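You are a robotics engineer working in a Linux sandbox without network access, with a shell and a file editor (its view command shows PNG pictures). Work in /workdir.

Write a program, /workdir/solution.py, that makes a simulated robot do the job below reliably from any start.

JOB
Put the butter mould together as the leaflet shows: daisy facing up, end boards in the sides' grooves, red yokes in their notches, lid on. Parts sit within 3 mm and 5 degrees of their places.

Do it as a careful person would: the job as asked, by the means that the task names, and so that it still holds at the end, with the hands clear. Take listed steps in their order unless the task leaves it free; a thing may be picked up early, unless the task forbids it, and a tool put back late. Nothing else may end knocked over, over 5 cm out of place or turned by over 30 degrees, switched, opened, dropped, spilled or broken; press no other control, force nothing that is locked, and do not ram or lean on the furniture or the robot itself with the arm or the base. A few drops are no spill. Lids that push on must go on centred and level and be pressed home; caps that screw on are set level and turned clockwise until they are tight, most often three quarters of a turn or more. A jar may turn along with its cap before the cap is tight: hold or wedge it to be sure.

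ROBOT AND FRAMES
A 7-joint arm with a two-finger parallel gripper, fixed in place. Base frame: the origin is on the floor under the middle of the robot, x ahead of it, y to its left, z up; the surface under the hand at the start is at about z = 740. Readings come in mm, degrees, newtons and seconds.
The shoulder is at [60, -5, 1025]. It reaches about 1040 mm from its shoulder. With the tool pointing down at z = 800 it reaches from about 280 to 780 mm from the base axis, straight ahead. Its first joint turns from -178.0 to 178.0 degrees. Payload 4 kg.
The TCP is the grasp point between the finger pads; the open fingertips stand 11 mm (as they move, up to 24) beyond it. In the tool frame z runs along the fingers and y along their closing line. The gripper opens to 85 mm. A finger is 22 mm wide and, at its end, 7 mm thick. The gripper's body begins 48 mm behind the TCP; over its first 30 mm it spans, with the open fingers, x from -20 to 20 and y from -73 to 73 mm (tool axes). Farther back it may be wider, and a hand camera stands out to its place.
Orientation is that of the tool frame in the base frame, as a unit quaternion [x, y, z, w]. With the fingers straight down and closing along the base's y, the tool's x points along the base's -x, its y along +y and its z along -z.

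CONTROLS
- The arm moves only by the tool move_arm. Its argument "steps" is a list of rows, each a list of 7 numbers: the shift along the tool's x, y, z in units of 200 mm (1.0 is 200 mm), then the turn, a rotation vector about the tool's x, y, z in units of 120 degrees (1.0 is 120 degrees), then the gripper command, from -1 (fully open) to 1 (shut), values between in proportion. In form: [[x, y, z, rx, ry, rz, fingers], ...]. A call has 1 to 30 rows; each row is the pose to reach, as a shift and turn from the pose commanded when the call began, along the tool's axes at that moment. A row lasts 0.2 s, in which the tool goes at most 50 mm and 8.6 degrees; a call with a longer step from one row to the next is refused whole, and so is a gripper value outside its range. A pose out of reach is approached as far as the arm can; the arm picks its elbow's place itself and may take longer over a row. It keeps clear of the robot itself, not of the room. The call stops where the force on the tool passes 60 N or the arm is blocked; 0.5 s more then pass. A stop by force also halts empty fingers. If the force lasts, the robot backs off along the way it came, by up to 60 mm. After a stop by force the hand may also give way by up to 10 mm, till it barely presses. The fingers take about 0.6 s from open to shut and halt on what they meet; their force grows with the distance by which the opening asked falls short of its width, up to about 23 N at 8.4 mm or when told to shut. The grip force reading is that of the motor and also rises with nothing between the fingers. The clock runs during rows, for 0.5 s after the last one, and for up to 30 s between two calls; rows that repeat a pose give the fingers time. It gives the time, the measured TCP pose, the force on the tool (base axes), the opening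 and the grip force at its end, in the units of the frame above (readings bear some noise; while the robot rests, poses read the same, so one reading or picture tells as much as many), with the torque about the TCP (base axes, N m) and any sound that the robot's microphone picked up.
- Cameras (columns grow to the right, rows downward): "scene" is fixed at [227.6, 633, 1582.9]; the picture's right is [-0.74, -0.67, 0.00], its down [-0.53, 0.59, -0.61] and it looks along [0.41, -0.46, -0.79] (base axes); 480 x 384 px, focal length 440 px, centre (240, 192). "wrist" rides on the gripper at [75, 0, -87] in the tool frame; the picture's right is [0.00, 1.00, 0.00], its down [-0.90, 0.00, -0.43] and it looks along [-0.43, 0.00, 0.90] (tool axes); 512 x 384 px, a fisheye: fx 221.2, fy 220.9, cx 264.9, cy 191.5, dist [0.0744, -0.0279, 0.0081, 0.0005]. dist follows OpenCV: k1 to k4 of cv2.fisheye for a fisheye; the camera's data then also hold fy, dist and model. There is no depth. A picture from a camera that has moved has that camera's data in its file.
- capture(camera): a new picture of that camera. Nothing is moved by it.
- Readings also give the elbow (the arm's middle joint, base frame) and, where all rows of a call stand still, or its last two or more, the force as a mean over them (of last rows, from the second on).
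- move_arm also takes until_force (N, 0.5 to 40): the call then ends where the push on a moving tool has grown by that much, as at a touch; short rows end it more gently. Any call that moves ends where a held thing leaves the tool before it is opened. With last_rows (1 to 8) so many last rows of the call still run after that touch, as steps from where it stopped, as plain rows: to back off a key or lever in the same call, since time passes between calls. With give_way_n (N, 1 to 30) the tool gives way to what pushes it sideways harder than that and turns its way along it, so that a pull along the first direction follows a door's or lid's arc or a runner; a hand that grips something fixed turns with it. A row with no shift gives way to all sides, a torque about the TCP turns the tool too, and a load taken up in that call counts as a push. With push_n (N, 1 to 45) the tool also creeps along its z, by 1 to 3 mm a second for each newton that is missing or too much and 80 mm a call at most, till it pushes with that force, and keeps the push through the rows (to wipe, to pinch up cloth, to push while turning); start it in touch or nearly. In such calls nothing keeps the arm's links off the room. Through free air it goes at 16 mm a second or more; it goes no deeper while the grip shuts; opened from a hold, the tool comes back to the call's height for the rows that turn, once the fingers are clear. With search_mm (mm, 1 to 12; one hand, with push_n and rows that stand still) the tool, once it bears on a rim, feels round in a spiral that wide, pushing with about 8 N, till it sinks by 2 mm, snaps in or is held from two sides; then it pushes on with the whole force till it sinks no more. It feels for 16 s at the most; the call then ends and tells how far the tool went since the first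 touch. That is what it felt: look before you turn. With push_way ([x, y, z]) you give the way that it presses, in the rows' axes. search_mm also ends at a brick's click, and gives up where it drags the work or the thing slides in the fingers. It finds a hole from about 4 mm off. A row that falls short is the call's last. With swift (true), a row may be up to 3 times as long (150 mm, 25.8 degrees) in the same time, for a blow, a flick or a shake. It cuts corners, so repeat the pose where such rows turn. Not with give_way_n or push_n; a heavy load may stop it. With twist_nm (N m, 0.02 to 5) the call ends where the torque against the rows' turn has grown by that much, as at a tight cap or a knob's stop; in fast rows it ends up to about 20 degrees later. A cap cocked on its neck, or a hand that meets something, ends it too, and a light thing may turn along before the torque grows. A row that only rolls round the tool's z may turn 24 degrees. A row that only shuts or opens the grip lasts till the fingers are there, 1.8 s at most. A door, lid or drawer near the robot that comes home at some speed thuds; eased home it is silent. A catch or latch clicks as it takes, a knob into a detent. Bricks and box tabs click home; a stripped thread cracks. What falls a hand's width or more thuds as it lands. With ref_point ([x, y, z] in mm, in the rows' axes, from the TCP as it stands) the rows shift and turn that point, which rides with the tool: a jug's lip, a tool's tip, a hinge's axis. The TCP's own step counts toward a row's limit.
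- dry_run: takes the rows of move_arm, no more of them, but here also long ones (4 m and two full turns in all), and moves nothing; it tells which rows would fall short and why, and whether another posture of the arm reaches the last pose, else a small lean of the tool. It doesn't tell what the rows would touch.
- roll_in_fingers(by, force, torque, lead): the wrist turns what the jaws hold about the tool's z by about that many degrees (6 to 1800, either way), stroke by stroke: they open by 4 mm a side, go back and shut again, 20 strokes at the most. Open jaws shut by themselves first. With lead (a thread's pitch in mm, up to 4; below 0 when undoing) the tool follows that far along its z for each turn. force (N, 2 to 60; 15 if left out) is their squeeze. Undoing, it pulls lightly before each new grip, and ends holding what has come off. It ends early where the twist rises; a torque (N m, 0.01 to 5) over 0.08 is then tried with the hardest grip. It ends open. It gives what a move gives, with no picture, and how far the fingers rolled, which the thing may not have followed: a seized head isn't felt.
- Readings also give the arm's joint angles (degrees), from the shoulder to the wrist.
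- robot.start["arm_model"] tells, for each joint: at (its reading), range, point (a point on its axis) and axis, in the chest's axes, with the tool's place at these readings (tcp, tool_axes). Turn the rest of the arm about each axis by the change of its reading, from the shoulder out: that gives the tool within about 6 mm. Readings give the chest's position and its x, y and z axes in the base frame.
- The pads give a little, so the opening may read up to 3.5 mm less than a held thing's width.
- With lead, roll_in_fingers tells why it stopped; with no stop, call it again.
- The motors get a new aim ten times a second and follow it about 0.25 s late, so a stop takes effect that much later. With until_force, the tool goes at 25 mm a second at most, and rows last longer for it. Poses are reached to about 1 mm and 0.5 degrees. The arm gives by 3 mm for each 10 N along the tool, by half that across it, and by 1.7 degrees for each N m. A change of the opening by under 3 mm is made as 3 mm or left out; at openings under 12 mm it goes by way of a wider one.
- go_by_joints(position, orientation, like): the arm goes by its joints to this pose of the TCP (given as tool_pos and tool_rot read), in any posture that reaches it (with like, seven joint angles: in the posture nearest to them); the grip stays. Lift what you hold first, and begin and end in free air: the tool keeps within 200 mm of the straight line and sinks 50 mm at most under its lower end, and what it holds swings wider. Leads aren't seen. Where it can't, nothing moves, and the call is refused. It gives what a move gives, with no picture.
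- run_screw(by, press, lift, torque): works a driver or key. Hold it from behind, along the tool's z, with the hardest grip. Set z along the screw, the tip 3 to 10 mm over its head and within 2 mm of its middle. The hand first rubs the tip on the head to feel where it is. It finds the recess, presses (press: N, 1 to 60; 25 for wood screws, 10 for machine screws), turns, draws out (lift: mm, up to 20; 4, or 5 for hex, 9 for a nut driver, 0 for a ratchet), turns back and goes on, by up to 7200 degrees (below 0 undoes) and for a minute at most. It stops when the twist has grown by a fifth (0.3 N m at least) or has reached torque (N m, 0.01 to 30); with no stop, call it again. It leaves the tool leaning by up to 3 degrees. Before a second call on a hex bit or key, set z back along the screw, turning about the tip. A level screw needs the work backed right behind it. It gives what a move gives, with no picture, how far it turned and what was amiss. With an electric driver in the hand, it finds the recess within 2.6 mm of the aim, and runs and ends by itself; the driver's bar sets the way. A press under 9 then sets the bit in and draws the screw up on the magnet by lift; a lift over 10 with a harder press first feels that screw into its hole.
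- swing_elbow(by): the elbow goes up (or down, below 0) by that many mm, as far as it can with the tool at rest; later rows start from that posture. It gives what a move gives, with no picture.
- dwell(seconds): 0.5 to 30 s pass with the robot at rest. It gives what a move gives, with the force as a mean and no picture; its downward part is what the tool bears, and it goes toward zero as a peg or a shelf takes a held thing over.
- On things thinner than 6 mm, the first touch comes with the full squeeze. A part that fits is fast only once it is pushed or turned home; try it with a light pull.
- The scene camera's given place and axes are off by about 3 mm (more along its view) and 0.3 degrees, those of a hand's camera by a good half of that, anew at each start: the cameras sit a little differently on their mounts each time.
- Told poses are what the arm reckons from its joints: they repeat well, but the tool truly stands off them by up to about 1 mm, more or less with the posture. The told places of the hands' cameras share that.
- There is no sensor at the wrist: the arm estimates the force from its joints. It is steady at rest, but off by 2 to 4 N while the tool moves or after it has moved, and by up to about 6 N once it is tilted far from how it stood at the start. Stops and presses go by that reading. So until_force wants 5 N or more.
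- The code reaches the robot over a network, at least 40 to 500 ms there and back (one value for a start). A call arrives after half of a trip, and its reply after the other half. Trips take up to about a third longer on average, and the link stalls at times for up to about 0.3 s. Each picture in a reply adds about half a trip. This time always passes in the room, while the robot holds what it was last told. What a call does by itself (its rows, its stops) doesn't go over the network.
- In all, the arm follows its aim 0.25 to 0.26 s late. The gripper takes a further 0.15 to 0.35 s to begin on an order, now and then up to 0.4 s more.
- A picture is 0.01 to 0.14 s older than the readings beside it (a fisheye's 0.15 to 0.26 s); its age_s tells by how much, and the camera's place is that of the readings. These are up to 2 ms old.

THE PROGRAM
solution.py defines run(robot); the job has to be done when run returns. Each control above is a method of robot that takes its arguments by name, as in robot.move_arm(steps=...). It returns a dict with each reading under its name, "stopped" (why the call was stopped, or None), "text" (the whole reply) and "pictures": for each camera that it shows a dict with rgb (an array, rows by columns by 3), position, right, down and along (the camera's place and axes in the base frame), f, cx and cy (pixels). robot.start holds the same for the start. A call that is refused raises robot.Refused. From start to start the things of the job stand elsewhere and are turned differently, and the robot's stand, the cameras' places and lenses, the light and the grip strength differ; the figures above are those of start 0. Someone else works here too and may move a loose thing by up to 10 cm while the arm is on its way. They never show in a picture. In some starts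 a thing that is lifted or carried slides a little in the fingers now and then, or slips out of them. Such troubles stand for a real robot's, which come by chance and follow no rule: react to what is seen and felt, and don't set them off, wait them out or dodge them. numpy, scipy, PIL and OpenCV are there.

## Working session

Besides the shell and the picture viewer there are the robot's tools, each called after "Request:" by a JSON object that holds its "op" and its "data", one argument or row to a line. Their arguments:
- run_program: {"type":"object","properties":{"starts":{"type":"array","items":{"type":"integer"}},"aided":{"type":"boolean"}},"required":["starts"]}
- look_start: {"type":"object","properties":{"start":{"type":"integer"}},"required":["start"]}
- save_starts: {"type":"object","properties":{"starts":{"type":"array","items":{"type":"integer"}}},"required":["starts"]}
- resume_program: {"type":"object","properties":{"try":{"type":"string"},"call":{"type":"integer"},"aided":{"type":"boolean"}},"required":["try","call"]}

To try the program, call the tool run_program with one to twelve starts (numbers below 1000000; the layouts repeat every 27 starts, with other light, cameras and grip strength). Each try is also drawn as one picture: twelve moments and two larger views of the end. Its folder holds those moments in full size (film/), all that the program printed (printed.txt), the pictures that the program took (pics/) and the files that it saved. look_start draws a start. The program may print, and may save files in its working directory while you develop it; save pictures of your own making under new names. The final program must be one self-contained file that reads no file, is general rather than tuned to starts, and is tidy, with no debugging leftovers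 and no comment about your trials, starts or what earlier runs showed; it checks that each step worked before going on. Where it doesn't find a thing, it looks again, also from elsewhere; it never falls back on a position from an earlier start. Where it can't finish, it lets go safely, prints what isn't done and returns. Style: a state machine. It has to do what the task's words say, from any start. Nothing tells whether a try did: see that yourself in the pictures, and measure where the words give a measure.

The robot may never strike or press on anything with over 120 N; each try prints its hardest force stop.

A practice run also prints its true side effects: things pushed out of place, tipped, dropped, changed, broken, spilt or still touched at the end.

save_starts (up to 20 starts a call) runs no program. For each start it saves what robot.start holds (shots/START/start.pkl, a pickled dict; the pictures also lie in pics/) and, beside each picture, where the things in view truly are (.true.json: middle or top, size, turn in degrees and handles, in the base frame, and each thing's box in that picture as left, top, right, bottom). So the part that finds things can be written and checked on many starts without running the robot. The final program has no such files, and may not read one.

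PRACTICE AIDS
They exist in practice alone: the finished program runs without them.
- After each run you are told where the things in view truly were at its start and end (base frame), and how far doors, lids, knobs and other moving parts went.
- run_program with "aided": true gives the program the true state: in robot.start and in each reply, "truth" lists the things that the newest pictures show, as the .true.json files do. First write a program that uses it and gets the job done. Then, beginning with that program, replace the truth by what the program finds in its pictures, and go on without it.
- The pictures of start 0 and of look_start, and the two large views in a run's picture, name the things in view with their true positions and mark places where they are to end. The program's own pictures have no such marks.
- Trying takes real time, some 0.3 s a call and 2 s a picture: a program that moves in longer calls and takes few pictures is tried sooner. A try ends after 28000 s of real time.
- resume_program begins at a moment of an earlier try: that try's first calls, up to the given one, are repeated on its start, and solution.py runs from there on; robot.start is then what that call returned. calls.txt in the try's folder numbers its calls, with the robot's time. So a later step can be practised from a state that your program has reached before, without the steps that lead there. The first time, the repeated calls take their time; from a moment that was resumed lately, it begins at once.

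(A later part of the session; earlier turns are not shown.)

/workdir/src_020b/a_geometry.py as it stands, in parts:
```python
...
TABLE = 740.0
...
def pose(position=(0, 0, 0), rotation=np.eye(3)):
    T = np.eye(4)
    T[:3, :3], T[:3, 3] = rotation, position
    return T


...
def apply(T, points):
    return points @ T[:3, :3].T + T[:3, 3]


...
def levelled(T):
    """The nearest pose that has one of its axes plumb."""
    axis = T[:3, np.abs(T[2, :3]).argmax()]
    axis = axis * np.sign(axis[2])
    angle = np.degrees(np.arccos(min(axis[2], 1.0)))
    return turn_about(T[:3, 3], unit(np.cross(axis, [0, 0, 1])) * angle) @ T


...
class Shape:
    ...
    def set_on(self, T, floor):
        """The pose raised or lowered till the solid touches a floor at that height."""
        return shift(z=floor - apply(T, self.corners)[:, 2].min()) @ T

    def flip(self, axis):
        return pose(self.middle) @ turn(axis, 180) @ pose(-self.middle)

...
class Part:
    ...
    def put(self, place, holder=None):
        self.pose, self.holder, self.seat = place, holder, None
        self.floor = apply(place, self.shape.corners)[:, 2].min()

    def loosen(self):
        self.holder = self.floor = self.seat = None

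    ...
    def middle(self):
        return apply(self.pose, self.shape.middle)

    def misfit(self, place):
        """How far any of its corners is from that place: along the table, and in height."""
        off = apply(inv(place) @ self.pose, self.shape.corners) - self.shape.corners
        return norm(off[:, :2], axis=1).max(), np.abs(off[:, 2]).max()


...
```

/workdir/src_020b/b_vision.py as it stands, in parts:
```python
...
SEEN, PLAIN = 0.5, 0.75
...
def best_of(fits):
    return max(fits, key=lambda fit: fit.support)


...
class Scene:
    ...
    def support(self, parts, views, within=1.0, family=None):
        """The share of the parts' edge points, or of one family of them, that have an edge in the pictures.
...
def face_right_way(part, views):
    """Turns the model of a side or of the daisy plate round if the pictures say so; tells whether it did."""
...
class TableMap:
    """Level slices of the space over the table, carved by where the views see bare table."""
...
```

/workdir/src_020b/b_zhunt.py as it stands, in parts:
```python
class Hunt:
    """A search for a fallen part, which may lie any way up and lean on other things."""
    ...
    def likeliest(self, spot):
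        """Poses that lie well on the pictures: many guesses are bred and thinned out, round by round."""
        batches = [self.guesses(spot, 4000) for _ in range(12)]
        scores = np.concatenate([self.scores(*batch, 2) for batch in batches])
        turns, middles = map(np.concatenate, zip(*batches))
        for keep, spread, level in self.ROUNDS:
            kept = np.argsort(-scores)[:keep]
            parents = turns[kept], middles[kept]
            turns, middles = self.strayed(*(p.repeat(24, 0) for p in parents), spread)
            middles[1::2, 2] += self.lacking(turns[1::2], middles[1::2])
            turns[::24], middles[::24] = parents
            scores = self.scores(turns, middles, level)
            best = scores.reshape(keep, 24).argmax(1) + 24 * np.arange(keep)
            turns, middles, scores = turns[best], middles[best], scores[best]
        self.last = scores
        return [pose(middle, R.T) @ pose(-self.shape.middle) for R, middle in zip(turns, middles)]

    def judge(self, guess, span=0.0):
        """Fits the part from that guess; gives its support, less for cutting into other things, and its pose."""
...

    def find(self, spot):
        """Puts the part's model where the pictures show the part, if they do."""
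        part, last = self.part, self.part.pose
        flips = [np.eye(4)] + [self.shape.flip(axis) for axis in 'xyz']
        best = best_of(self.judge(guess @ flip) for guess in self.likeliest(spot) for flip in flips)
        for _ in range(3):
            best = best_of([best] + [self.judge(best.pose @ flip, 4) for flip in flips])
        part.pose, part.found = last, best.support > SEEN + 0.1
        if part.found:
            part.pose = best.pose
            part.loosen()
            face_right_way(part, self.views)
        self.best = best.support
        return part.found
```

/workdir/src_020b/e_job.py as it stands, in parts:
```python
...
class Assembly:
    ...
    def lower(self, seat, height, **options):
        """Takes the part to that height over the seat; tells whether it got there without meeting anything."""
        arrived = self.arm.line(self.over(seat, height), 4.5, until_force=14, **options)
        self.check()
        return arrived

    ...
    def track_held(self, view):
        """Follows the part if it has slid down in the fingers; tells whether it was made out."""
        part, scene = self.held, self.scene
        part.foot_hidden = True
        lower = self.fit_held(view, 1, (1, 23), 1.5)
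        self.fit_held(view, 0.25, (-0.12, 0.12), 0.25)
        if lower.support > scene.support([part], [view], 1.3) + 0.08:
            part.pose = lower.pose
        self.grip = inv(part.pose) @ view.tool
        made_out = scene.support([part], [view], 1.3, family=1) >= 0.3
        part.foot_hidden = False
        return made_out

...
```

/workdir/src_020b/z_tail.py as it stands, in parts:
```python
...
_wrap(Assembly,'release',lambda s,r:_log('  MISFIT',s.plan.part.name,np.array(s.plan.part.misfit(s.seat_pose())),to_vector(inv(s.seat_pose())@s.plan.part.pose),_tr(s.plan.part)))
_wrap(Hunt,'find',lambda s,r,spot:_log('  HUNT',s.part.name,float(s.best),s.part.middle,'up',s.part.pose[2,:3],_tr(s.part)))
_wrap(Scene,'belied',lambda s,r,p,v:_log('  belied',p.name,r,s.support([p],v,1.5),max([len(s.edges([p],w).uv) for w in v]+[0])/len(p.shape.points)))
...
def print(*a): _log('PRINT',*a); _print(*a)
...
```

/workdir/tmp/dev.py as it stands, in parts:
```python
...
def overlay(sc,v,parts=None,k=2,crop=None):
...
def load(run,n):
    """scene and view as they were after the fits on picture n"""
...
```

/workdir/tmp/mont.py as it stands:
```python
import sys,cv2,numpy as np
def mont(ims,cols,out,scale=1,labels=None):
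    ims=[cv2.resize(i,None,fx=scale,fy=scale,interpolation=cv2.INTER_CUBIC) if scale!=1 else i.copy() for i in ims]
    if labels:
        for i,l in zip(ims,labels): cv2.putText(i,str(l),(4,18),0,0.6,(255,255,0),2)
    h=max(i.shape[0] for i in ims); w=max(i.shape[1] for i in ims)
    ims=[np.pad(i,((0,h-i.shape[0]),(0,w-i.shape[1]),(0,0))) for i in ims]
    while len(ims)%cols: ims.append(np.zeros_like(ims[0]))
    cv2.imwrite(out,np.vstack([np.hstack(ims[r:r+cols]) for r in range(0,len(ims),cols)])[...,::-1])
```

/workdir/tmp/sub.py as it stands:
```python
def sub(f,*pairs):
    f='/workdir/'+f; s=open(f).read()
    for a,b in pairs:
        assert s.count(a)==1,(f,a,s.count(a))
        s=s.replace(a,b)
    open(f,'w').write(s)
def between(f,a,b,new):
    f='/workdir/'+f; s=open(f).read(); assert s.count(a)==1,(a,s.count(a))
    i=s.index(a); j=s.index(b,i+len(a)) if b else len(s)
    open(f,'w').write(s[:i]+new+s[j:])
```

```bash
cd /workdir && sed -n 84,175p src/b_vision.py
```

```text
        """Offset along the normal and strength of the likeliest edge within reach of each pixel."""
        t = np.arange(-reach - 1, reach + 1.01, 0.5)
        line = uv[:, None] + t[:, None] * normal[:, None]
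        aside = (normal[:, ::-1] * [1, -1])[:, None]
        profile = sum(cv2.remap(self.image, (line + k * aside).astype(np.float32), None, cv2.INTER_CUBIC,
                                borderMode=cv2.BORDER_REPLICATE) for k in (-1, 0, 1)) / 3
        strength = self.contrast(profile[:, 2:] - profile[:, :-2])
        before, here, after, t = strength[:, :-2], strength[:, 1:-1], strength[:, 2:], t[2:-2]
        score = ((here >= before) & (here > after)) * here * np.exp(-(t / reach) ** 2)
        best = np.arange(len(uv)), score.argmax(1)
        a, b, c = before[best], here[best], after[best]
        found = score[best] > 0
        return np.where(found, t[best[1]] + 0.25 * (c - a) / np.maximum(2 * b - a - c, 1e-6), reach), b * found


Edges = namedtuple('Edges', 'points uv normal slope family')
Fit = namedtuple('Fit', 'support pose')


def best_of(fits):
    return max(fits, key=lambda fit: fit.support)


class Body:
    """Parts that are fitted as one rigid thing; spread is how far its frame may be off, per axis."""

    def __init__(self, parts, spread, frame=None, prior=None):
        self.parts, self.spread = parts, np.array(spread, float)
        self.frame = parts[0].pose if frame is None else frame
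        self.prior = self.frame if prior is None else prior

    def move_to(self, frame):
        for part in self.parts:
            part.pose = from_vector(to_vector(frame @ inv(self.frame) @ part.pose))
        self.frame = frame


class Scene:
    """What is known of the things on the table, and the means to measure them in pictures."""

    def __init__(self):
        self.base, self.daisy, self.lid = Part('base', BASE), Part('daisy plate', DAISY), Part('lid', LID)
        wide, narrow = Part('wide stand', WIDE_STAND), Part('narrow stand', NARROW_STAND)
        self.sides = [Part('side', SIDE, wide, shift(0, y, 6)) for y in (-30, 30)]
        self.ends = [Part('end board', END, narrow, shift(0, y, 6)) for y in (-27.5, 27.5)]
        self.yokes = [Part('yoke', YOKE) for _ in range(2)]
        self.parts = [self.base, wide, *self.sides, self.lid, self.daisy, narrow, *self.ends, *self.yokes]
        self.mount = np.eye(4)
        self.table = None
        self.random = np.random.default_rng(0)

    @property
    def known(self):
        return [p for p in self.parts if p.found]

    @property
    def missing(self):
        """The job's parts that are not accounted for; first those known to be loose, which may hide the others."""
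        parts = [p for p in self.parts if not p.found and p.shape not in (WIDE_STAND, NARROW_STAND)]
        return sorted(parts, key=lambda p: p.holder is not None)

    def group(self, root):
        return [root] + [p for p in self.parts if p.holder is root]

    def edges(self, parts, view):
        """The parts' edge points that the view should show."""
        eye = view.pose[:3, 3]
        rows = []
        for part in parts:
            shape = part.shape
            points, plain = shape.edges_from(apply(inv(part.pose), eye))
            plain &= (shape.points[:, 2] > 1) | (not part.foot_hidden)
            rows.append((apply(part.pose, points[plain]), apply(part.pose, shape.points[plain]),
                         shape.along[plain] @ part.pose[:3, :3].T, shape.family[plain]))
        points, corners, along, family = map(np.concatenate, zip(*rows))
        uv = view.project(points)
        seen = view.clear[view.pixel(uv)] & (corners[:, 2] > TABLE + 1.2)
        for other in self.parts:
            if other.found or other in parts:
                back = inv(other.pose)
                seen[seen] = ~other.shape.hides(apply(back, eye), apply(back, corners[seen]))
        points, uv = points[seen], uv[seen]
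        jacobian = np.stack([view.project(points + e * 0.1) - uv for e in np.eye(3)], 2) * 10
        normal = unit(np.einsum('nij,nj->ni', jacobian, along[seen]))[:, ::-1] * [1, -1]
        return Edges(points, uv, normal, np.einsum('ni,nij->nj', normal, jacobian), family[seen])

    @staticmethod
    def weights(family):
        """Weights that keep the few short edges from being outvoted by the long ones."""
        w = np.maximum(np.bincount(family)[family], 10) ** -0.5
        return w / w.sum()

# notes (dev only)
geometry (mm): table z 740; base on 3mm feet, top 763, slots |y| 27.25..40.75, |x|<95.8, depth ~9; pegs x=+-40 to 771
side 190x12x60 grooves x 53.4..62.7 on +y face (floor y=1), notch 69.3..86.8 depth 6; stands floor 5.5; yoke inner 40.9 bar 26..42
daisy 105x53.6x13.6 holes r4 at +-40; lid plate z 12..19.3, plug below, knob to 48. clearance ~0.75 each side. pixel centre = c-0.5
arm Kinova gen3: j7 = yaw-az+180 (forbidden yaw~az), wrist 309.5 above TCP, reach 731 from (60,0,1025)
```

```bash
cd /workdir && ./lg 020_start3 240 325 1 | grep -v ' rest ' | head -90; cat tmp/sub.py tmp/dev.py tmp/raw.py tmp/t4.py
```

```text
240 . move 5 458.5 [532.9, 21.3, 870.7] F [-1.9, 0.7, 0.2] w 23.1 q [-16 36 -30 96 22 53 -24] 
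241 MISFIT yoke [0.3 0.5] [ 0.3 0.1 0.3 0. -0.2 -0. ] ERR [0. 0.2 1.2] tilt 0 est 0.3
241 STATE choose cpu 51
241 PLAN yoke [556.1 321.2 761.4] (-91, 0, 50, 90) cost 0.0 lean 0 x 0 open 32.0 roll 0.0 0.0 j7 -47 -24
241 STATE pick cpu 51
242 . move 1 460.1 [532.8, 21.3, 870.5] F [-2.3, 0.5, 0.1] w 31.9 q [-16 36 -30 96 22 53 -24] 
243 . move 17 464.3 [555.3, 321.3, 826.8] F [-1.9, -1.3, 0.7] w 31.9 q [ 22 52 -23 70 20 62 -61] 
245 . move 3 465.8 [556.0, 320.7, 811.1] F [-0.9, -1.4, 0.4] w 31.9 q [ 22 53 -22 71 21 60 -61] 
246 . move 8 468.0 [556.0, 320.5, 779.1] F [-2.2, 0.0, 0.4] w 31.9 q [ 22 56 -22 72 22 56 -62] 
247 . move 1 469.4 [556.0, 320.5, 778.9] F [-2.2, 0.1, 0.3] w 15.5 q [ 22 56 -22 72 22 56 -62] 
247 STATE lift cpu 51
248 . move 5 471.0 [555.8, 320.5, 799.1] F [-2.6, 0.5, 0.3] w 15.5 q [ 22 54 -23 72 22 58 -62] 
248 STATE carry cpu 51
249 . move 9 474.3 [545.8, 222.0, 884.1] F [-1.9, -0.6, -0.7] w 15.5 q [ 9 42 -28 81 21 62 -46] 
249 PRINT DROP yoke 0.75
250 . move 1 476.2 [545.2, 221.4, 884.2] F [-1.6, -0.6, 0.0] w 27.5 q [ 9 42 -28 81 21 62 -46] heard=thud
251 . move 3 477.4 [545.5, 220.7, 909.3] F [-0.8, -0.4, 0.7] w 27.5 q [ 9 40 -28 79 20 65 -45] 
252 . move 1 478.8 [545.5, 220.8, 909.4] F [-0.7, -0.2, 0.7] w 0.0 q [ 9 40 -28 79 20 65 -45] 
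252 PRINT carry: the yoke has slipped out of the fingers
252 STATE recover cpu 51
253 . move 3 480.0 [545.5, 220.8, 909.4] F [-0.8, -0.3, 0.6] w 0.0 q [ 9 40 -28 79 20 65 -45] 
254 . move 3 481.2 [544.8, 221.3, 939.3] F [-1.3, -0.2, 0.6] w 0.0 q [ 9 38 -29 77 19 69 -44] 
255 . move 24 486.6 [414.0, -188.0, 1000.0] F [-1.5, -0.3, -0.6] w 0.0 q [-45 13 -21 102 6 61 -6] 
255 STATE begin cpu 51
256 . go_b 0 488.5 [413.5, -188.1, 1000.1] F [-2.3, 0.1, -0.7] w 0.0 q [-30 12 -2 102 1 61 0] 
256 STATE survey cpu 51
257 . move 5 490.1 [400.0, -210.5, 999.8] F [-2.4, 0.2, -1.0] w 0.0 q [-32 12 0 102 0 61 0] 
259 . move 11 493.0 [458.6, -33.0, 1000.3] F [-1.1, -1.6, -0.1] w 0.0 q [-15 12 -12 102 3 61 -3] 
261 . move 11 495.9 [430.3, 151.2, 1000.3] F [-2.8, -0.4, -0.1] w 0.0 q [ 3 14 -23 101 6 62 -6] 
263 . move 11 498.9 [321.1, 303.2, 999.3] F [-2.5, 1.3, -0.1] w 0.0 q [ 22 15 -34 101 10 62 -10] 
265 . move 11 501.9 [492.0, 252.1, 999.7] F [-5.6, -1.3, 1.9] w 0.0 q [ 11 13 -23 111 12 28 -11] 
267 . move 11 504.9 [541.2, 406.5, 1000.4] F [-2.9, 0.5, -0.5] w 0.0 q [ 27 35 -23 73 17 56 -12] 
269 . move 13 508.2 [658.8, 197.1, 1000.5] F [-3.9, -1.9, -0.6] w 0.0 q [ 7 34 -19 73 14 56 -9] 
271 . move 13 511.5 [688.6, -41.7, 999.9] F [-4.5, -0.9, 0.3] w 0.0 q [-11 33 -12 73 9 55 -5] 
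273 . move 13 514.9 [627.3, -274.2, 1000.6] F [-3.6, -0.8, -0.1] w 0.0 q [-30 33 -7 73 5 55 -3] 
275 . move 15 518.6 [559.5, -15.4, 1000.2] F [-5.5, -1.0, -0.2] w 0.0 q [-15 12 -15 111 8 28 -7] 
276 belied side False 0.81 0.35
276 belied side False 0.83 0.42
276 belied daisy plate False 0.74 0.38
276 belied end board False 0.87 0.33
276 belied end board False 0.8 0.3
276 belied yoke False 0.87 0.46
276 STATE seek cpu 54
277 . move 19 526.2 [539.8, 245.4, 929.3] F [-2.4, 0.2, 1.3] w 0.0 q [ 26 36 -1 77 1 67 -103] 
279 . move 21 531.1 [501.8, 334.5, 929.7] F [-1.7, 0.4, -0.1] w 0.0 q [ 25 41 -22 72 15 70 -38] 
281 . move 13 534.5 [602.5, 112.5, 929.7] F [-2.4, 1.3, 0.7] w 0.0 q [ -4 42 -29 72 20 71 13] 
283 . move 22 539.6 [462.0, 132.9, 930.2] F [-2.3, 0.1, 0.4] w 0.0 q [-18 34 -55 100 30 63 78] 
284 belied side False 0.89 0.27
284 belied side False 0.87 0.35
284 belied daisy plate False 0.62 0.31
284 belied end board False 0.87 0.38
284 belied end board False 0.89 0.3
284 belied yoke False 0.86 0.45
284 HUNT yoke 0.44 [545.6 220.8 892.1] up [ 0. -0. 1.] ERR [-17.9 -18.4 131.1] tilt 0 est 0.4
284 PRINT seek: not to be seen: yoke
284 STATE recover cpu 65
285 . move 3 551.8 [461.9, 132.9, 930.1] F [-2.3, 0.0, 0.5] w 0.0 q [-18 34 -55 100 30 63 78] 
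286 . move 3 553.0 [462.2, 132.5, 960.6] F [-2.2, 0.9, -0.7] w 0.0 q [-19 31 -56 96 28 68 80] 
287 . move 30 559.6 [420.2, -177.1, 1000.1] F [-1.3, 0.7, -0.9] w 0.0 q [-43 13 -20 101 5 61 0] 
288 . move 4 561.0 [413.6, -187.8, 999.8] F [-3.5, 0.4, -1.3] w 0.0 q [-43 13 -19 102 5 61 -5] 
288 STATE begin cpu 65
289 . go_b 0 562.8 [413.0, -187.8, 1000.5] F [-2.1, -1.2, 0.2] w 0.0 q [-30 12 -2 102 0 61 0] 
289 STATE survey cpu 65
290 . move 5 564.4 [408.4, -196.4, 1000.3] F [-1.6, -2.0, 0.3] w 0.0 q [-31 12 -2 102 0 61 0] 
292 . move 11 567.3 [459.8, -16.6, 999.7] F [-3.4, -1.5, 0.2] w 0.0 q [-13 12 -13 102 4 61 -4] 
294 . move 11 570.2 [423.5, 166.6, 1000.6] F [-2.9, -1.6, 1.2] w 0.0 q [ 5 14 -24 101 6 62 -6] 
296 . move 11 573.2 [307.8, 313.4, 1000.1] F [-2.5, -0.8, 1.3] w 0.0 q [ 24 15 -35 101 10 62 -10] 
298 . move 11 576.1 [480.9, 269.0, 1000.3] F [-4.2, -0.3, 1.0] w 0.0 q [ 12 12 -24 111 13 28 -12] 
300 . move 11 579.1 [523.7, 426.8, 1000.0] F [-4.1, -1.3, 0.8] w 0.0 q [ 29 35 -24 73 18 56 -12] 
302 . move 13 582.4 [650.2, 222.2, 1000.5] F [-4.0, -1.5, 0.0] w 0.0 q [ 10 34 -19 73 14 56 -9] 
304 . move 13 585.8 [690.3, -15.3, 1001.0] F [-4.8, -0.4, -0.8] w 0.0 q [ -8 34 -12 73 9 56 -6] 
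306 . move 13 589.1 [638.0, -250.0, 1000.5] F [-2.2, 0.1, 0.4] w 0.0 q [-28 33 -7 73 5 55 -3] 
308 . move 15 592.8 [560.0, 5.2, 999.9] F [-4.8, -0.1, 0.4] w 0.0 q [-12 12 -15 111 8 28 -7] 
309 belied side False 0.83 0.34
309 belied side False 0.84 0.42
309 belied daisy plate False 0.66 0.4
309 belied end board False 0.87 0.38
309 belied end board False 0.81 0.31
309 belied yoke False 0.86 0.46
309 STATE seek cpu 68
310 . move 20 600.5 [539.6, 245.1, 929.9] F [-2.4, -0.7, 0.0] w 0.0 q [ 26 36 -1 77 1 67 -103] 
312 . move 22 605.6 [501.6, 334.3, 930.0] F [-3.2, -0.6, 0.4] w 0.0 q [ 26 40 -22 72 15 70 -38] 
314 . move 13 609.0 [602.1, 112.2, 930.5] F [-1.4, 0.3, -0.1] w 0.0 q [ -4 42 -29 72 20 71 14] 
316 . move 22 614.3 [461.7, 133.3, 929.6] F [-1.6, 0.0, 1.2] w 0.0 q [-18 33 -55 100 30 63 77] 
317 belied side False 0.89 0.28
317 belied side False 0.88 0.41
317 belied daisy plate False 0.58 0.29
317 belied end board False 0.88 0.38
317 belied end board False 0.87 0.31
317 belied yoke False 0.92 0.46
def sub(f,*pairs):
    f='/workdir/'+f; s=open(f).read()
    for a,b in pairs:
        assert s.count(a)==1,(f,a,s.count(a))
        s=s.replace(a,b)
    open(f,'w').write(s)
def between(f,a,b,new):
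    f='/workdir/'+f; s=open(f).read(); assert s.count(a)==1,(a,s.count(a))
    i=s.index(a); j=s.index(b,i+len(a)) if b else len(s)
    open(f,'w').write(s[:i]+new+s[j:])
import sys,glob,pickle,json,types,numpy as np,cv2
sys.path.insert(0,'/workdir/tmp')
from mont import mont
np.set_printoptions(precision=2,suppress=True,linewidth=170)
exec(''.join(open(f).read() for f in sorted(glob.glob('/workdir/src/[a-y]_*.py'))),globals())
def overlay(sc,v,parts=None,k=2,crop=None):
    im=v.image.clip(0,255).astype(np.uint8); im[~v.clear]=im[~v.clear]//2+[0,30,30]
    im=cv2.resize(im,None,fx=k,fy=k,interpolation=cv2.INTER_CUBIC)
    for p in parts or [p for p in sc.parts if p.found]:
        e=sc.edges([p],v)
        if not len(e.uv): continue
        o,m=v.find_edges(e.uv,e.normal,1.5)
        for q,a,b in zip(e.uv,o,m): cv2.circle(im,tuple(np.round((q*k+(k-1)/2)*8).astype(int)),7,(0,255,0) if abs(a)<1 and b>7 else (255,0,255),-1,cv2.LINE_AA,3)
    return im if crop is None else im[int(crop[0]*k):int(crop[1]*k),int(crop[2]*k):int(crop[3]*k)]
def toolof(r): return pose(r['tool_pos'],Rotation.from_quat(r['tool_rot']).as_matrix())
def load(run,n):
    """scene and view as they were after the fits on picture n"""
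    d=glob.glob(f'/workdir/runs/{run}*')[0]; A=pickle.load(open(d+'/snaps.pkl','rb')); S=A[n]
    f=sorted(glob.glob(d+'/pics/*_wrist.png'),key=lambda f:int(f.split('/')[-1].split('_')[0]))[-len(A):][sorted(A).index(n)]
    pic=json.load(open(f[:-3]+'json')); pic['rgb']=cv2.imread(f)[...,::-1]; S['pic']=pic
    sc=Scene(); sc.mount=S['mount']
    for p,T,f,h in zip(sc.parts,S['poses'],S['found'],S['holder']): p.pose,p.found,p.holder=T,f,None if h is None else sc.parts[h]
    for p,f,s in zip(sc.parts,S.get('floor',[]),S.get('seat',[])): p.floor,p.seat=f,s
    return sc,View(pic,sc.mount,S['tool'],[(gripper_shape(S['opening']),S['tool'])]),S
def snaps(run): return pickle.load(open(glob.glob(f'/workdir/runs/{run}*')[0]+'/snaps.pkl','rb'))
from dev import *
k=float(sys.argv[1]); crop=[int(a) for a in sys.argv[2].split(',')]; ims=[]; L=[]
for a in sys.argv[3:]:
    run,ns=a.split(':')
    for n in ns.split(','):
        o=n.endswith('o'); n=int(n.rstrip('o'))
        sc,v,S=load(run,n); L.append(n)
        ims.append(overlay(sc,v,None,k,crop) if o else cv2.resize(v.image.clip(0,255).astype(np.uint8)[crop[0]:crop[1],crop[2]:crop[3]],None,fx=k,fy=k,interpolation=cv2.INTER_CUBIC))
mont(ims,min(len(ims),max(1,int(1500//ims[0].shape[1]))),'/workdir/tmp/o.png',1,L)
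from dev import *
import time
ims=[]
for run in sys.argv[1:]:
    D={}; sc=None
    for n,S in sorted(snaps(run).items()):
        if S['state'][0]=='drop': D.setdefault(S['state'][1],[]).append(n)
    for i,ns in D.items():
        V=[load(run,n)[1] for n in ns]; s2,_,S=load(run,ns[-1]); sc=sc or s2; part=sc.parts[i]; part.pose=s2.parts[i].pose; part.found=False; part.loosen()
        sc.table=TableMap(V); part.pose=pose(S['state'][2]-part.middle)@part.pose
        for r in sc.known:
            if r.holder is None and norm(r.middle-part.middle)<200: sc.fit_resting(sc.group(r),V,5)
        print([(p.name,round(sc.support([p],V,1.5),2),round(sc.support([p],V,1.5,0),2),round(max(len(sc.edges([p],v).uv) for v in V)/len(p.shape.points),2)) for p in sc.known if p.holder and norm(p.middle-part.middle)<150])
        for p in sc.known:
            if p.holder and norm(p.middle-part.middle)<150 and sc.belied(p,V): p.found=False; p.loosen()
        for part in sc.missing:
            t=time.time(); h=Hunt(sc,part,V); s=h.find(S['state'][2])
            tr=min([t for n in ns for t in snaps(run)[n]['truth'] if part.name[:3] in t['name'] and 'stand' not in t['name']],key=lambda t:norm(t['centre']-part.middle))
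            print(run,i,part.name,'sup %.2f'%s,np.sort(h.last)[[-1,-3,0]],'err',part.middle-tr['centre'],'tilt',tr['tilt'],round(np.degrees(np.arccos(part.pose[2,2]))),flush=True)
            if not part.found and part is sc.parts[i]:
                T0=part.pose
                for T in h.likeliest(S['state'][2])[:12:3]:
                    part.pose=T; e=part.middle-tr['centre']; lack=h.lacking(T[None,:3,:3].transpose(0,2,1),part.middle[None])
                    sc.refine([Body([part], (3,) * 6, pose(part.middle))], V, (3, 2, 1.5, 1.5))
                    print('   ',e,lack,part.middle-tr['centre'],round(sc.support([part],V),2),[(p.name,round(d,1)) for p in sc.known for d in [p.shape.distance(apply(inv(p.pose)@part.pose,part.shape.core))] if d<3])
                part.pose=T0
```

```bash
cd /workdir && cat > tmp/t6.py <<'E'
from dev import *
import time
run=sys.argv[1]; ns=[int(a) for a in sys.argv[2].split(',')]; i=int(sys.argv[3])
V=[load(run,n)[1] for n in ns]; sc,_,S=load(run,ns[-1]); part=sc.parts[i]; T0=part.pose
print(part.name,part.found,[ (t['name'],t['centre'],t.get('tilt'),t.get('turn')) for t in S['truth'] if part.name[:3] in t['name']])
sc.table=TableMap(V)
spot=np.r_[part.middle[:2],TABLE+20]
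for seed in range(int(sys.argv[4])):
    part.pose=T0; part.found=False
    sc.random=np.random.default_rng(seed); t=time.time()
    h=Hunt(sc,part,V); L=h.likeliest(spot)
    print(seed,np.sort(h.last)[[-1,-3,0]],[apply(T,part.shape.middle).round().tolist()+T[2,:3].round(1).tolist() for T in L[:3]])
    sc.random=np.random.default_rng(seed)
    r=h.find(spot); print('   ',r,round(h.best,2),part.middle,part.pose[2,:3],round(time.time()-t),flush=True)
mont([overlay(sc,v,None,1.4) for v in V],2,'/workdir/tmp/o.png',1,ns)
E
cd tmp && python3 t6.py 020_start3 278,280,282,284 10 5; python3 t6.py 020_start3 278,280,282,284 9 1 | head -2
```

```text
yoke True [('locking yoke', [566.0, 237.0, 761.0], 0, None), ('locking yoke', [533.0, 21.0, 805.0], 0, None)]
0 [0.2  0.2  0.16] [[534.0, 23.0, 807.0, -0.0, 0.3, 1.0], [534.0, 23.0, 808.0, -0.0, 0.2, 1.0], [534.0, 23.0, 808.0, -0.0, 0.2, 1.0]]
    True 0.83 [533.21  19.44 804.98] [-0.01  0.05  1.  ] 14
1 [0.2  0.2  0.16] [[533.0, 21.0, 807.0, -0.0, 0.3, 0.9], [533.0, 22.0, 808.0, -0.1, 0.3, 0.9], [534.0, 22.0, 807.0, -0.0, 0.2, 1.0]]
    True 0.83 [533.14  19.56 804.72] [ 0.01 -0.02  1.  ] 15
2 [0.22 0.2  0.2 ] [[579.0, 54.0, 826.0, -0.5, 0.1, 0.9], [554.0, 183.0, 818.0, -0.2, 1.0, 0.0], [534.0, 22.0, 808.0, -0.1, 0.2, 1.0]]
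    True 0.82 [533.21  19.43 804.99] [-0.01  0.05  1.  ] 16
3 [0.2  0.2  0.13] [[533.0, 22.0, 808.0, -0.1, 0.3, 1.0], [534.0, 23.0, 808.0, -0.1, 0.3, 1.0], [533.0, 21.0, 807.0, -0.1, 0.3, 0.9]]
    True 0.82 [533.22  19.62 805.  ] [ 0.01 -0.04  1.  ] 15
4 [0.2  0.2  0.17] [[534.0, 22.0, 808.0, -0.1, 0.3, 0.9], [534.0, 23.0, 808.0, -0.1, 0.3, 1.0], [534.0, 23.0, 809.0, -0.1, 0.3, 1.0]]
    True 0.82 [533.2   19.33 804.88] [-0.01  0.05  1.  ] 16
yoke False [('locking yoke', [566.0, 237.0, 761.0], 0, None), ('locking yoke', [533.0, 21.0, 805.0], 0, None)]
0 [0.81 0.8  0.79] [[565.0, 238.0, 762.0, -0.0, 0.0, 1.0], [565.0, 238.0, 762.0, 0.0, 0.0, 1.0], [566.0, 241.0, 764.0, 0.0, 0.2, 1.0]]
```

```bash
cd /workdir/tmp && python3 t6.py 020_start3 278,280,282,284 9 8
```

```text
yoke False [('locking yoke', [566.0, 237.0, 761.0], 0, None), ('locking yoke', [533.0, 21.0, 805.0], 0, None)]
0 [0.81 0.8  0.79] [[565.0, 238.0, 762.0, -0.0, 0.0, 1.0], [565.0, 238.0, 762.0, 0.0, 0.0, 1.0], [566.0, 241.0, 764.0, 0.0, 0.2, 1.0]]
    True 0.76 [565.2  237.59 762.03] [-0.   -0.02  1.  ] 19
1 [0.8  0.8  0.79] [[565.0, 241.0, 764.0, -0.0, -0.2, 1.0], [566.0, 241.0, 763.0, 0.0, 0.2, 1.0], [566.0, 240.0, 765.0, 0.0, 0.2, 1.0]]
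    True 0.76 [565.2 237.6 762. ] [-0.   -0.02  1.  ] 18
2 [0.8  0.8  0.78] [[566.0, 241.0, 764.0, -0.0, -0.2, 1.0], [566.0, 241.0, 764.0, 0.0, 0.2, 1.0], [566.0, 240.0, 763.0, 0.0, 0.2, 1.0]]
    True 0.77 [565.2  237.59 762.01] [-0.   -0.02  1.  ] 19
3 [0.8  0.8  0.79] [[566.0, 241.0, 764.0, -0.0, -0.2, 1.0], [566.0, 241.0, 764.0, 0.0, 0.2, 1.0], [566.0, 240.0, 764.0, 0.0, 0.2, 1.0]]
    True 0.76 [565.19 237.54 762.07] [-0.   -0.02  1.  ] 18
4 [0.8  0.8  0.79] [[566.0, 241.0, 764.0, 0.0, 0.2, 1.0], [566.0, 241.0, 763.0, 0.0, 0.2, 1.0], [566.0, 241.0, 763.0, 0.0, 0.2, 1.0]]
    False 0.43 [545.6  220.76 892.06] [ 0.01 -0.    1.  ] 17
5 [0.8  0.8  0.78] [[566.0, 240.0, 764.0, 0.0, 0.2, 1.0], [566.0, 240.0, 763.0, 0.0, 0.2, 1.0], [566.0, 240.0, 764.0, 0.0, 0.2, 1.0]]
    True 0.77 [565.17 237.52 762.05] [0.   0.02 1.  ] 16
6 [0.81 0.8  0.79] [[565.0, 238.0, 762.0, 0.0, 0.0, 1.0], [565.0, 238.0, 762.0, 0.0, 0.0, 1.0], [565.0, 238.0, 762.0, 0.0, 0.1, 1.0]]
    True 0.77 [565.19 237.59 762.02] [0.   0.02 1.  ] 17
7 [0.8  0.8  0.79] [[566.0, 241.0, 763.0, -0.0, -0.2, 1.0], [566.0, 241.0, 763.0, -0.0, -0.2, 1.0], [566.0, 240.0, 764.0, 0.0, 0.2, 1.0]]
    True 0.77 [565.2  237.58 762.07] [-0.   -0.02  1.  ] 17
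```

```bash
cd /workdir/tmp && cat > e.py <<'E'
from sub import *
between('src/b_zhunt.py','''    def find(self, spot):''','''

# ----''' if 0 else None,'''    def find(self, spot):
        """Puts the part's model where the pictures show the part; tells whether they do."""
        def flat(T):
            return self.shape.set_on(levelled(T), TABLE)

        part, last = self.part, self.part.pose
        flips = [np.eye(4)] + [self.shape.flip(axis) for axis in 'xyz']
        guesses = self.likeliest(spot)
        best = best_of(self.judge(T @ flip) for T in guesses + [flat(T) for T in guesses[:4]] for flip in flips)
        for _ in range(3):
            best = best_of([best] + [self.judge(T @ flip, 4) for T in (best.pose, flat(best.pose)) for flip in flips])
        part.pose, part.found = last, best.support > SEEN + 0.1
        if part.found:
            part.put(best.pose)
            if max(part.misfit(flat(best.pose))) < 2:
                part.put(flat(best.pose))
            else:
                part.loosen()
            face_right_way(part, self.views)
        return part.found


''')
sub('src/b_zhunt.py',("        self.last = scores\n",""))
sub('src/z_tail.py',("float(s.best),","r,float(s.scene.support([s.part],s.views)),s.part.floor,"))
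sub('tmp/t6.py',("    h=Hunt(sc,part,V); L=h.likeliest(spot)\n","    h=Hunt(sc,part,V)\n"),("    print(seed,np.sort(h.last)[[-1,-3,0]],[apply(T,part.shape.middle).round().tolist()+T[2,:3].round(1).tolist() for T in L[:3]])\n",""),("round(h.best,2)","round(sc.support([part],V),2),part.floor"))
E
python3 e.py; tail -5 ../src/b_zhunt.py; head -3 ../src/c_arm.py;  python3 t6.py 020_start3 278,280,282,284 9 6
```

```text
                part.loosen()
            face_right_way(part, self.views)
        return part.found


# ---------------------------------------------------------------- the arm

class Trouble(Exception):
yoke False [('locking yoke', [566.0, 237.0, 761.0], 0, None), ('locking yoke', [533.0, 21.0, 805.0], 0, None)]
    True 0.67 740.0 [565.27 238.17 761.  ] [ 0. -0.  1.] 15
    True 0.73 740.0 [565.31 237.9  761.  ] [0. 0. 1.] 13
    True 0.65 740.0 [565.17 238.26 761.  ] [-0.  0.  1.] 13
    True 0.65 740.0 [565.42 238.23 761.  ] [-0. -0.  1.] 15
    True 0.75 740.0 [565.24 237.79 761.  ] [0. 0. 1.] 15
    True 0.69 740.0 [565.47 238.05 761.  ] [0. 0. 1.] 14
```

```bash
cd /workdir/tmp && cat > e.py <<'E'
from sub import *
sub('src/e_job.py',("        if lower.support > scene.support([part], [view], 1.3) + 0.08:\n","        if lower.pose[2, 3] < part.pose[2, 3] and lower.support > scene.support([part], [view], 1.3) + 0.08:\n"))
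E
python3 e.py; cd .. && ./build.sh
```

```text
(no output)
```

Request:
{"op": "run_program", "data": {
  "starts": [4,5,6,8,9,10,11,12,13,15],
  "aided": true
}}

```text
start 4: the program ran to its end; ended at 670 s after 350 calls; force stops 0; side effects: none; picture: runs/022_start4/film.png
truly, at the start (base frame, mm): mould base middle [551.0, 179.0, 756.0], turned 8.0 degrees; daisy plate middle [444.0, 10.0, 747.0], turned 2.0 degrees; grooved side middle [644.0, 478.0, 776.0], turned -99.0 degrees; end board middle [628.0, 32.0, 771.0], turned -109.0 degrees; locking yoke middle [548.0, 392.0, 761.0], turned 140.0 degrees; grooved side middle [703.0, 469.0, 776.0], turned -99.0 degrees; end board middle [680.0, 14.0, 771.0], turned -109.0 degrees; locking yoke middle [512.0, 307.0, 761.0], turned 19.0 degrees; mould lid middle [655.0, -277.0, 764.0], turned 85.0 degrees; narrow drying stand middle [654.0, 23.0, 748.0], turned -109.0 degrees
truly, at the end (base frame, mm): mould base middle [550.0, 179.0, 756.0], turned 8.0 degrees; grooved side middle [554.0, 145.0, 786.0], turned 8.0 degrees; locking yoke middle [472.0, 168.0, 805.0], turned 97.0 degrees; grooved side middle [546.0, 212.0, 786.0], turned -172.0 degrees; locking yoke middle [627.0, 189.0, 805.0], turned 97.0 degrees; mould lid middle [550.0, 179.0, 828.0], turned -172.0 degrees; narrow drying stand middle [654.0, 23.0, 748.0], turned -109.0 degrees
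carry: the lid has slipped out of the fingers
carry: the lid has slipped out of the fingers
The butter mould is assembled.

start 5: the program ran to its end; ended at 415 s after 245 calls; force stops 0; side effects: none; picture: runs/022_start5/film.png
truly, at the start (base frame, mm): mould base middle [572.0, 192.0, 756.0], turned 180.0 degrees; daisy plate middle [625.0, -9.0, 747.0], turned 62.0 degrees; grooved side middle [648.0, 417.0, 776.0], turned -91.0 degrees; end board middle [715.0, 32.0, 771.0], turned -95.0 degrees; locking yoke middle [384.0, 330.0, 761.0], turned 96.0 degrees; grooved side middle [708.0, 417.0, 776.0], turned -91.0 degrees; end board middle [770.0, 27.0, 771.0], turned -95.0 degrees; locking yoke middle [473.0, 317.0, 761.0], turned -134.0 degrees; mould lid middle [699.0, -166.0, 764.0], turned 119.0 degrees; narrow drying stand middle [743.0, 29.0, 748.0], turned -95.0 degrees
truly, at the end (base frame, mm): mould base middle [572.0, 192.0, 756.0], turned 180.0 degrees; grooved side middle [572.0, 158.0, 786.0], turned 0.0 degrees; locking yoke middle [495.0, 193.0, 805.0], turned 89.0 degrees; grooved side middle [573.0, 226.0, 786.0], turned 180.0 degrees; end board middle [515.0, 194.0, 789.0], turned -91.0 degrees; locking yoke middle [651.0, 192.0, 805.0], turned 89.0 degrees; mould lid middle [572.0, 193.0, 828.0], turned 179.0 degrees; narrow drying stand middle [743.0, 29.0, 748.0], turned -94.0 degrees
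The butter mould is assembled.

start 6: the program ran to its end; ended at 997 s after 382 calls; force stops 0; side effects: none; picture: runs/022_start6/film.png
truly, at the start (base frame, mm): mould base middle [615.0, 23.0, 756.0], turned -116.0 degrees; daisy plate middle [393.0, -132.0, 747.0], turned 142.0 degrees; grooved side middle [700.0, 315.0, 776.0], turned -99.0 degrees; end board middle [604.0, -159.0, 771.0], turned -118.0 degrees; locking yoke middle [436.0, 272.0, 761.0], turned 169.0 degrees; grooved side middle [759.0, 306.0, 776.0], turned -99.0 degrees; end board middle [653.0, -185.0, 771.0], turned -118.0 degrees; locking yoke middle [479.0, 134.0, 761.0], turned 69.0 degrees; mould lid middle [675.0, -334.0, 764.0], turned 101.0 degrees
truly, at the end (base frame, mm): mould base middle [615.0, 23.0, 756.0], turned -116.0 degrees; daisy plate middle [393.0, -132.0, 747.0], turned 142.0 degrees; grooved side middle [700.0, 315.0, 776.0], turned -99.0 degrees; end board middle [604.0, -159.0, 771.0], turned -118.0 degrees; locking yoke middle [436.0, 272.0, 761.0], turned 169.0 degrees; grooved side middle [759.0, 306.0, 776.0], turned -99.0 degrees; end board middle [653.0, -185.0, 771.0], turned -118.0 degrees; locking yoke middle [479.0, 134.0, 761.0], turned 69.0 degrees; mould lid middle [675.0, -334.0, 764.0], turned 101.0 degrees; narrow drying stand middle [629.0, -172.0, 748.0], turned -118.0 degrees
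calibrate: the base is not to be seen
calibrate: the base is not to be seen
calibrate: the base is not to be seen
calibrate: the base is not to be seen
calibrate: the base is not to be seen
calibrate: the base is not to be seen
calibrate: the base is not to be seen
calibrate: the base is not to be seen
calibrate: the base is not to be seen
calibrate: the base is not to be seen
calibrate: the base is not to be seen
calibrate: the base is not to be seen
calibrate: the base is not to be seen
calibrate: the base is not to be seen
calibrate: the base is not to be seen
calibrate: the base is not to be seen
Not in place: daisy plate, side, side, end board, end board, yoke, yoke, lid

start 8: the program ran to its end; ended at 457 s after 231 calls; force stops 0; side effects: none; picture: runs/022_start8/film.png
truly, at the start (base frame, mm): mould base middle [526.0, -24.0, 756.0], turned -88.0 degrees; daisy plate middle [585.0, -209.0, 747.0], turned 113.0 degrees; grooved side middle [732.0, 182.0, 776.0], turned -88.0 degrees; end board middle [716.0, -193.0, 771.0], turned -61.0 degrees; locking yoke middle [461.0, 133.0, 761.0], turned -12.0 degrees; grooved side middle [791.0, 184.0, 776.0], turned -88.0 degrees; end board middle [764.0, -166.0, 771.0], turned -61.0 degrees; locking yoke middle [583.0, 172.0, 761.0], turned 95.0 degrees; mould lid middle [753.0, -29.0, 764.0], turned 113.0 degrees
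truly, at the end (base frame, mm): mould base middle [526.0, -24.0, 756.0], turned -88.0 degrees; grooved side middle [493.0, -25.0, 786.0], turned -88.0 degrees; locking yoke middle [530.0, -102.0, 805.0], turned 1.0 degrees; grooved side middle [561.0, -23.0, 786.0], turned 92.0 degrees; locking yoke middle [525.0, 54.0, 805.0], turned 2.0 degrees; mould lid middle [527.0, -24.0, 828.0], turned 92.0 degrees; narrow drying stand middle [740.0, -179.0, 748.0], turned -61.0 degrees; wide drying stand middle [762.0, 183.0, 748.0], turned -88.0 degrees
The butter mould is assembled.

start 9: the program ran to its end; ended at 390 s after 236 calls; force stops 0; side effects: none; picture: runs/022_start9/film.png
truly, at the start (base frame, mm): mould base middle [716.0, 131.0, 756.0], turned 101.0 degrees; daisy plate middle [548.0, 132.0, 747.0], turned -130.0 degrees; grooved side middle [570.0, 424.0, 776.0], turned -71.0 degrees; end board middle [581.0, -60.0, 771.0], turned -124.0 degrees; locking yoke middle [420.0, 212.0, 761.0], turned 53.0 degrees; grooved side middle [626.0, 443.0, 776.0], turned -71.0 degrees; end board middle [627.0, -90.0, 771.0], turned -124.0 degrees; locking yoke middle [452.0, 398.0, 761.0], turned -96.0 degrees; mould lid middle [662.0, -237.0, 764.0], turned 149.0 degrees; wide drying stand middle [598.0, 434.0, 748.0], turned -71.0 degrees
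truly, at the end (base frame, mm): mould base middle [716.0, 131.0, 756.0], turned 101.0 degrees; grooved side middle [750.0, 138.0, 786.0], turned 101.0 degrees; end board middle [728.0, 74.0, 789.0], turned -169.0 degrees; locking yoke middle [702.0, 207.0, 805.0], turned 11.0 degrees; grooved side middle [683.0, 125.0, 786.0], turned -79.0 degrees; locking yoke middle [732.0, 55.0, 805.0], turned -169.0 degrees; mould lid middle [716.0, 131.0, 828.0], turned 102.0 degrees; narrow drying stand middle [604.0, -75.0, 748.0], turned -124.0 degrees
The butter mould is assembled.

start 10: the program ran to its end; ended at 516 s after 275 calls; force stops 0; side effects: none; picture: runs/022_start10/film.png
truly, at the start (base frame, mm): mould base middle [698.0, 221.0, 756.0], turned 112.0 degrees; daisy plate middle [669.0, -175.0, 747.0], turned -165.0 degrees; grooved side middle [587.0, 465.0, 776.0], turned -106.0 degrees; end board middle [733.0, -2.0, 771.0], turned -73.0 degrees; locking yoke middle [354.0, 459.0, 761.0], turned 127.0 degrees; grooved side middle [645.0, 449.0, 776.0], turned -106.0 degrees; end board middle [786.0, 14.0, 771.0], turned -73.0 degrees; locking yoke middle [464.0, 326.0, 761.0], turned 141.0 degrees; mould lid middle [509.0, 32.0, 764.0], turned 156.0 degrees; narrow drying stand middle [760.0, 6.0, 748.0], turned -73.0 degrees
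truly, at the end (base frame, mm): mould base middle [698.0, 221.0, 756.0], turned 112.0 degrees; grooved side middle [666.0, 209.0, 786.0], turned -68.0 degrees; locking yoke middle [727.0, 149.0, 805.0], turned -158.0 degrees; grooved side middle [730.0, 234.0, 786.0], turned 112.0 degrees; end board middle [720.0, 168.0, 789.0], turned 22.0 degrees; locking yoke middle [669.0, 294.0, 805.0], turned 22.0 degrees; mould lid middle [698.0, 222.0, 828.0], turned -68.0 degrees; narrow drying stand middle [760.0, 6.0, 748.0], turned -73.0 degrees
calibrate: the base is not to be seen
calibrate: the base is not to be seen
The butter mould is assembled.

start 11: the program ran to its end; ended at 495 s after 262 calls; force stops 0; side effects: none; picture: runs/022_start11/film.png
truly, at the start (base frame, mm): mould base middle [693.0, 103.0, 756.0], turned 164.0 degrees; daisy plate middle [510.0, -53.0, 747.0], turned 72.0 degrees; grooved side middle [629.0, 340.0, 776.0], turned -83.0 degrees; end board middle [745.0, -64.0, 771.0], turned -71.0 degrees; locking yoke middle [496.0, 76.0, 761.0], turned -172.0 degrees; grooved side middle [689.0, 347.0, 776.0], turned -83.0 degrees; end board middle [797.0, -46.0, 771.0], turned -71.0 degrees; locking yoke middle [442.0, 156.0, 761.0], turned -47.0 degrees; mould lid middle [589.0, -251.0, 764.0], turned -175.0 degrees
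truly, at the end (base frame, mm): mould base middle [693.0, 103.0, 756.0], turned 164.0 degrees; grooved side middle [684.0, 70.0, 786.0], turned -16.0 degrees; end board middle [637.0, 119.0, 789.0], turned -106.0 degrees; locking yoke middle [619.0, 124.0, 805.0], turned -106.0 degrees; grooved side middle [703.0, 136.0, 786.0], turned 164.0 degrees; locking yoke middle [769.0, 82.0, 805.0], turned 74.0 degrees; mould lid middle [693.0, 103.0, 828.0], turned 164.0 degrees; narrow drying stand middle [771.0, -55.0, 748.0], turned -71.0 degrees
The butter mould is assembled.

start 12: the program ran to its end; ended at 522 s after 286 calls; force stops 0; side effects: none; picture: runs/022_start12/film.png
truly, at the start (base frame, mm): mould base middle [612.0, 132.0, 756.0], turned 154.0 degrees; daisy plate middle [466.0, -86.0, 747.0], turned -97.0 degrees; grooved side middle [705.0, 448.0, 776.0], turned -109.0 degrees; end board middle [637.0, -18.0, 771.0], turned -123.0 degrees; locking yoke middle [555.0, 459.0, 761.0], turned -74.0 degrees; grooved side middle [762.0, 428.0, 776.0], turned -109.0 degrees; end board middle [683.0, -48.0, 771.0], turned -123.0 degrees; locking yoke middle [565.0, 266.0, 761.0], turned 176.0 degrees; mould lid middle [727.0, -266.0, 764.0], turned 109.0 degrees; narrow drying stand middle [660.0, -33.0, 748.0], turned -123.0 degrees
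truly, at the end (base frame, mm): mould base middle [612.0, 132.0, 756.0], turned 154.0 degrees; grooved side middle [597.0, 102.0, 786.0], turned -26.0 degrees; locking yoke middle [543.0, 167.0, 805.0], turned -117.0 degrees; grooved side middle [627.0, 162.0, 786.0], turned 154.0 degrees; end board middle [561.0, 158.0, 789.0], turned -117.0 degrees; locking yoke middle [683.0, 98.0, 805.0], turned -117.0 degrees; mould lid middle [613.0, 132.0, 828.0], turned 154.0 degrees; narrow drying stand middle [660.0, -33.0, 748.0], turned -123.0 degrees
pick: the fingers do not get round the yoke
pick: the fingers do not get round the yoke
The butter mould is assembled.

start 13: the program ran to its end; ended at 478 s after 270 calls; force stops 0; side effects: none; picture: runs/022_start13/film.png
truly, at the start (base frame, mm): mould base middle [681.0, 253.0, 756.0], turned -176.0 degrees; daisy plate middle [461.0, 279.0, 747.0], turned -80.0 degrees; grooved side middle [700.0, 507.0, 776.0], turned -95.0 degrees; end board middle [721.0, 1.0, 771.0], turned -77.0 degrees; locking yoke middle [452.0, 467.0, 761.0], turned -121.0 degrees; grooved side middle [760.0, 501.0, 776.0], turned -95.0 degrees; end board middle [775.0, 13.0, 771.0], turned -77.0 degrees; locking yoke middle [532.0, 381.0, 761.0], turned 92.0 degrees; mould lid middle [535.0, -19.0, 764.0], turned 112.0 degrees
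truly, at the end (base frame, mm): mould base middle [681.0, 253.0, 756.0], turned -176.0 degrees; grooved side middle [684.0, 220.0, 786.0], turned 4.0 degrees; end board middle [624.0, 250.0, 790.0], turned -86.0 degrees; locking yoke middle [604.0, 249.0, 805.0], turned 94.0 degrees; grooved side middle [680.0, 288.0, 786.0], turned -176.0 degrees; locking yoke middle [759.0, 259.0, 805.0], turned 94.0 degrees; mould lid middle [681.0, 254.0, 828.0], turned 4.0 degrees; narrow drying stand middle [748.0, 7.0, 748.0], turned -77.0 degrees
pick: the daisy plate is not where it was
The butter mould is assembled.

start 15: the program ran to its end; ended at 464 s after 232 calls; force stops 0; side effects: none; picture: runs/022_start15/film.png
truly, at the start (base frame, mm): mould base middle [740.0, 156.0, 756.0], turned -143.0 degrees; daisy plate middle [520.0, 24.0, 747.0], turned -80.0 degrees; grooved side middle [647.0, 401.0, 776.0], turned -68.0 degrees; end board middle [644.0, -20.0, 771.0], turned -88.0 degrees; locking yoke middle [514.0, 413.0, 761.0], turned -136.0 degrees; grooved side middle [703.0, 424.0, 776.0], turned -68.0 degrees; end board middle [699.0, -18.0, 771.0], turned -88.0 degrees; locking yoke middle [470.0, 189.0, 761.0], turned -167.0 degrees; mould lid middle [725.0, -163.0, 764.0], turned -107.0 degrees
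truly, at the end (base frame, mm): mould base middle [740.0, 156.0, 756.0], turned -143.0 degrees; grooved side middle [761.0, 129.0, 786.0], turned 38.0 degrees; end board middle [695.0, 120.0, 789.0], turned -53.0 degrees; locking yoke middle [803.0, 204.0, 805.0], turned 127.0 degrees; grooved side middle [720.0, 184.0, 786.0], turned -143.0 degrees; locking yoke middle [679.0, 109.0, 805.0], turned 127.0 degrees; mould lid middle [740.0, 156.0, 828.0], turned 37.0 degrees; narrow drying stand middle [672.0, -19.0, 748.0], turned -88.0 degrees
The butter mould is assembled.
```

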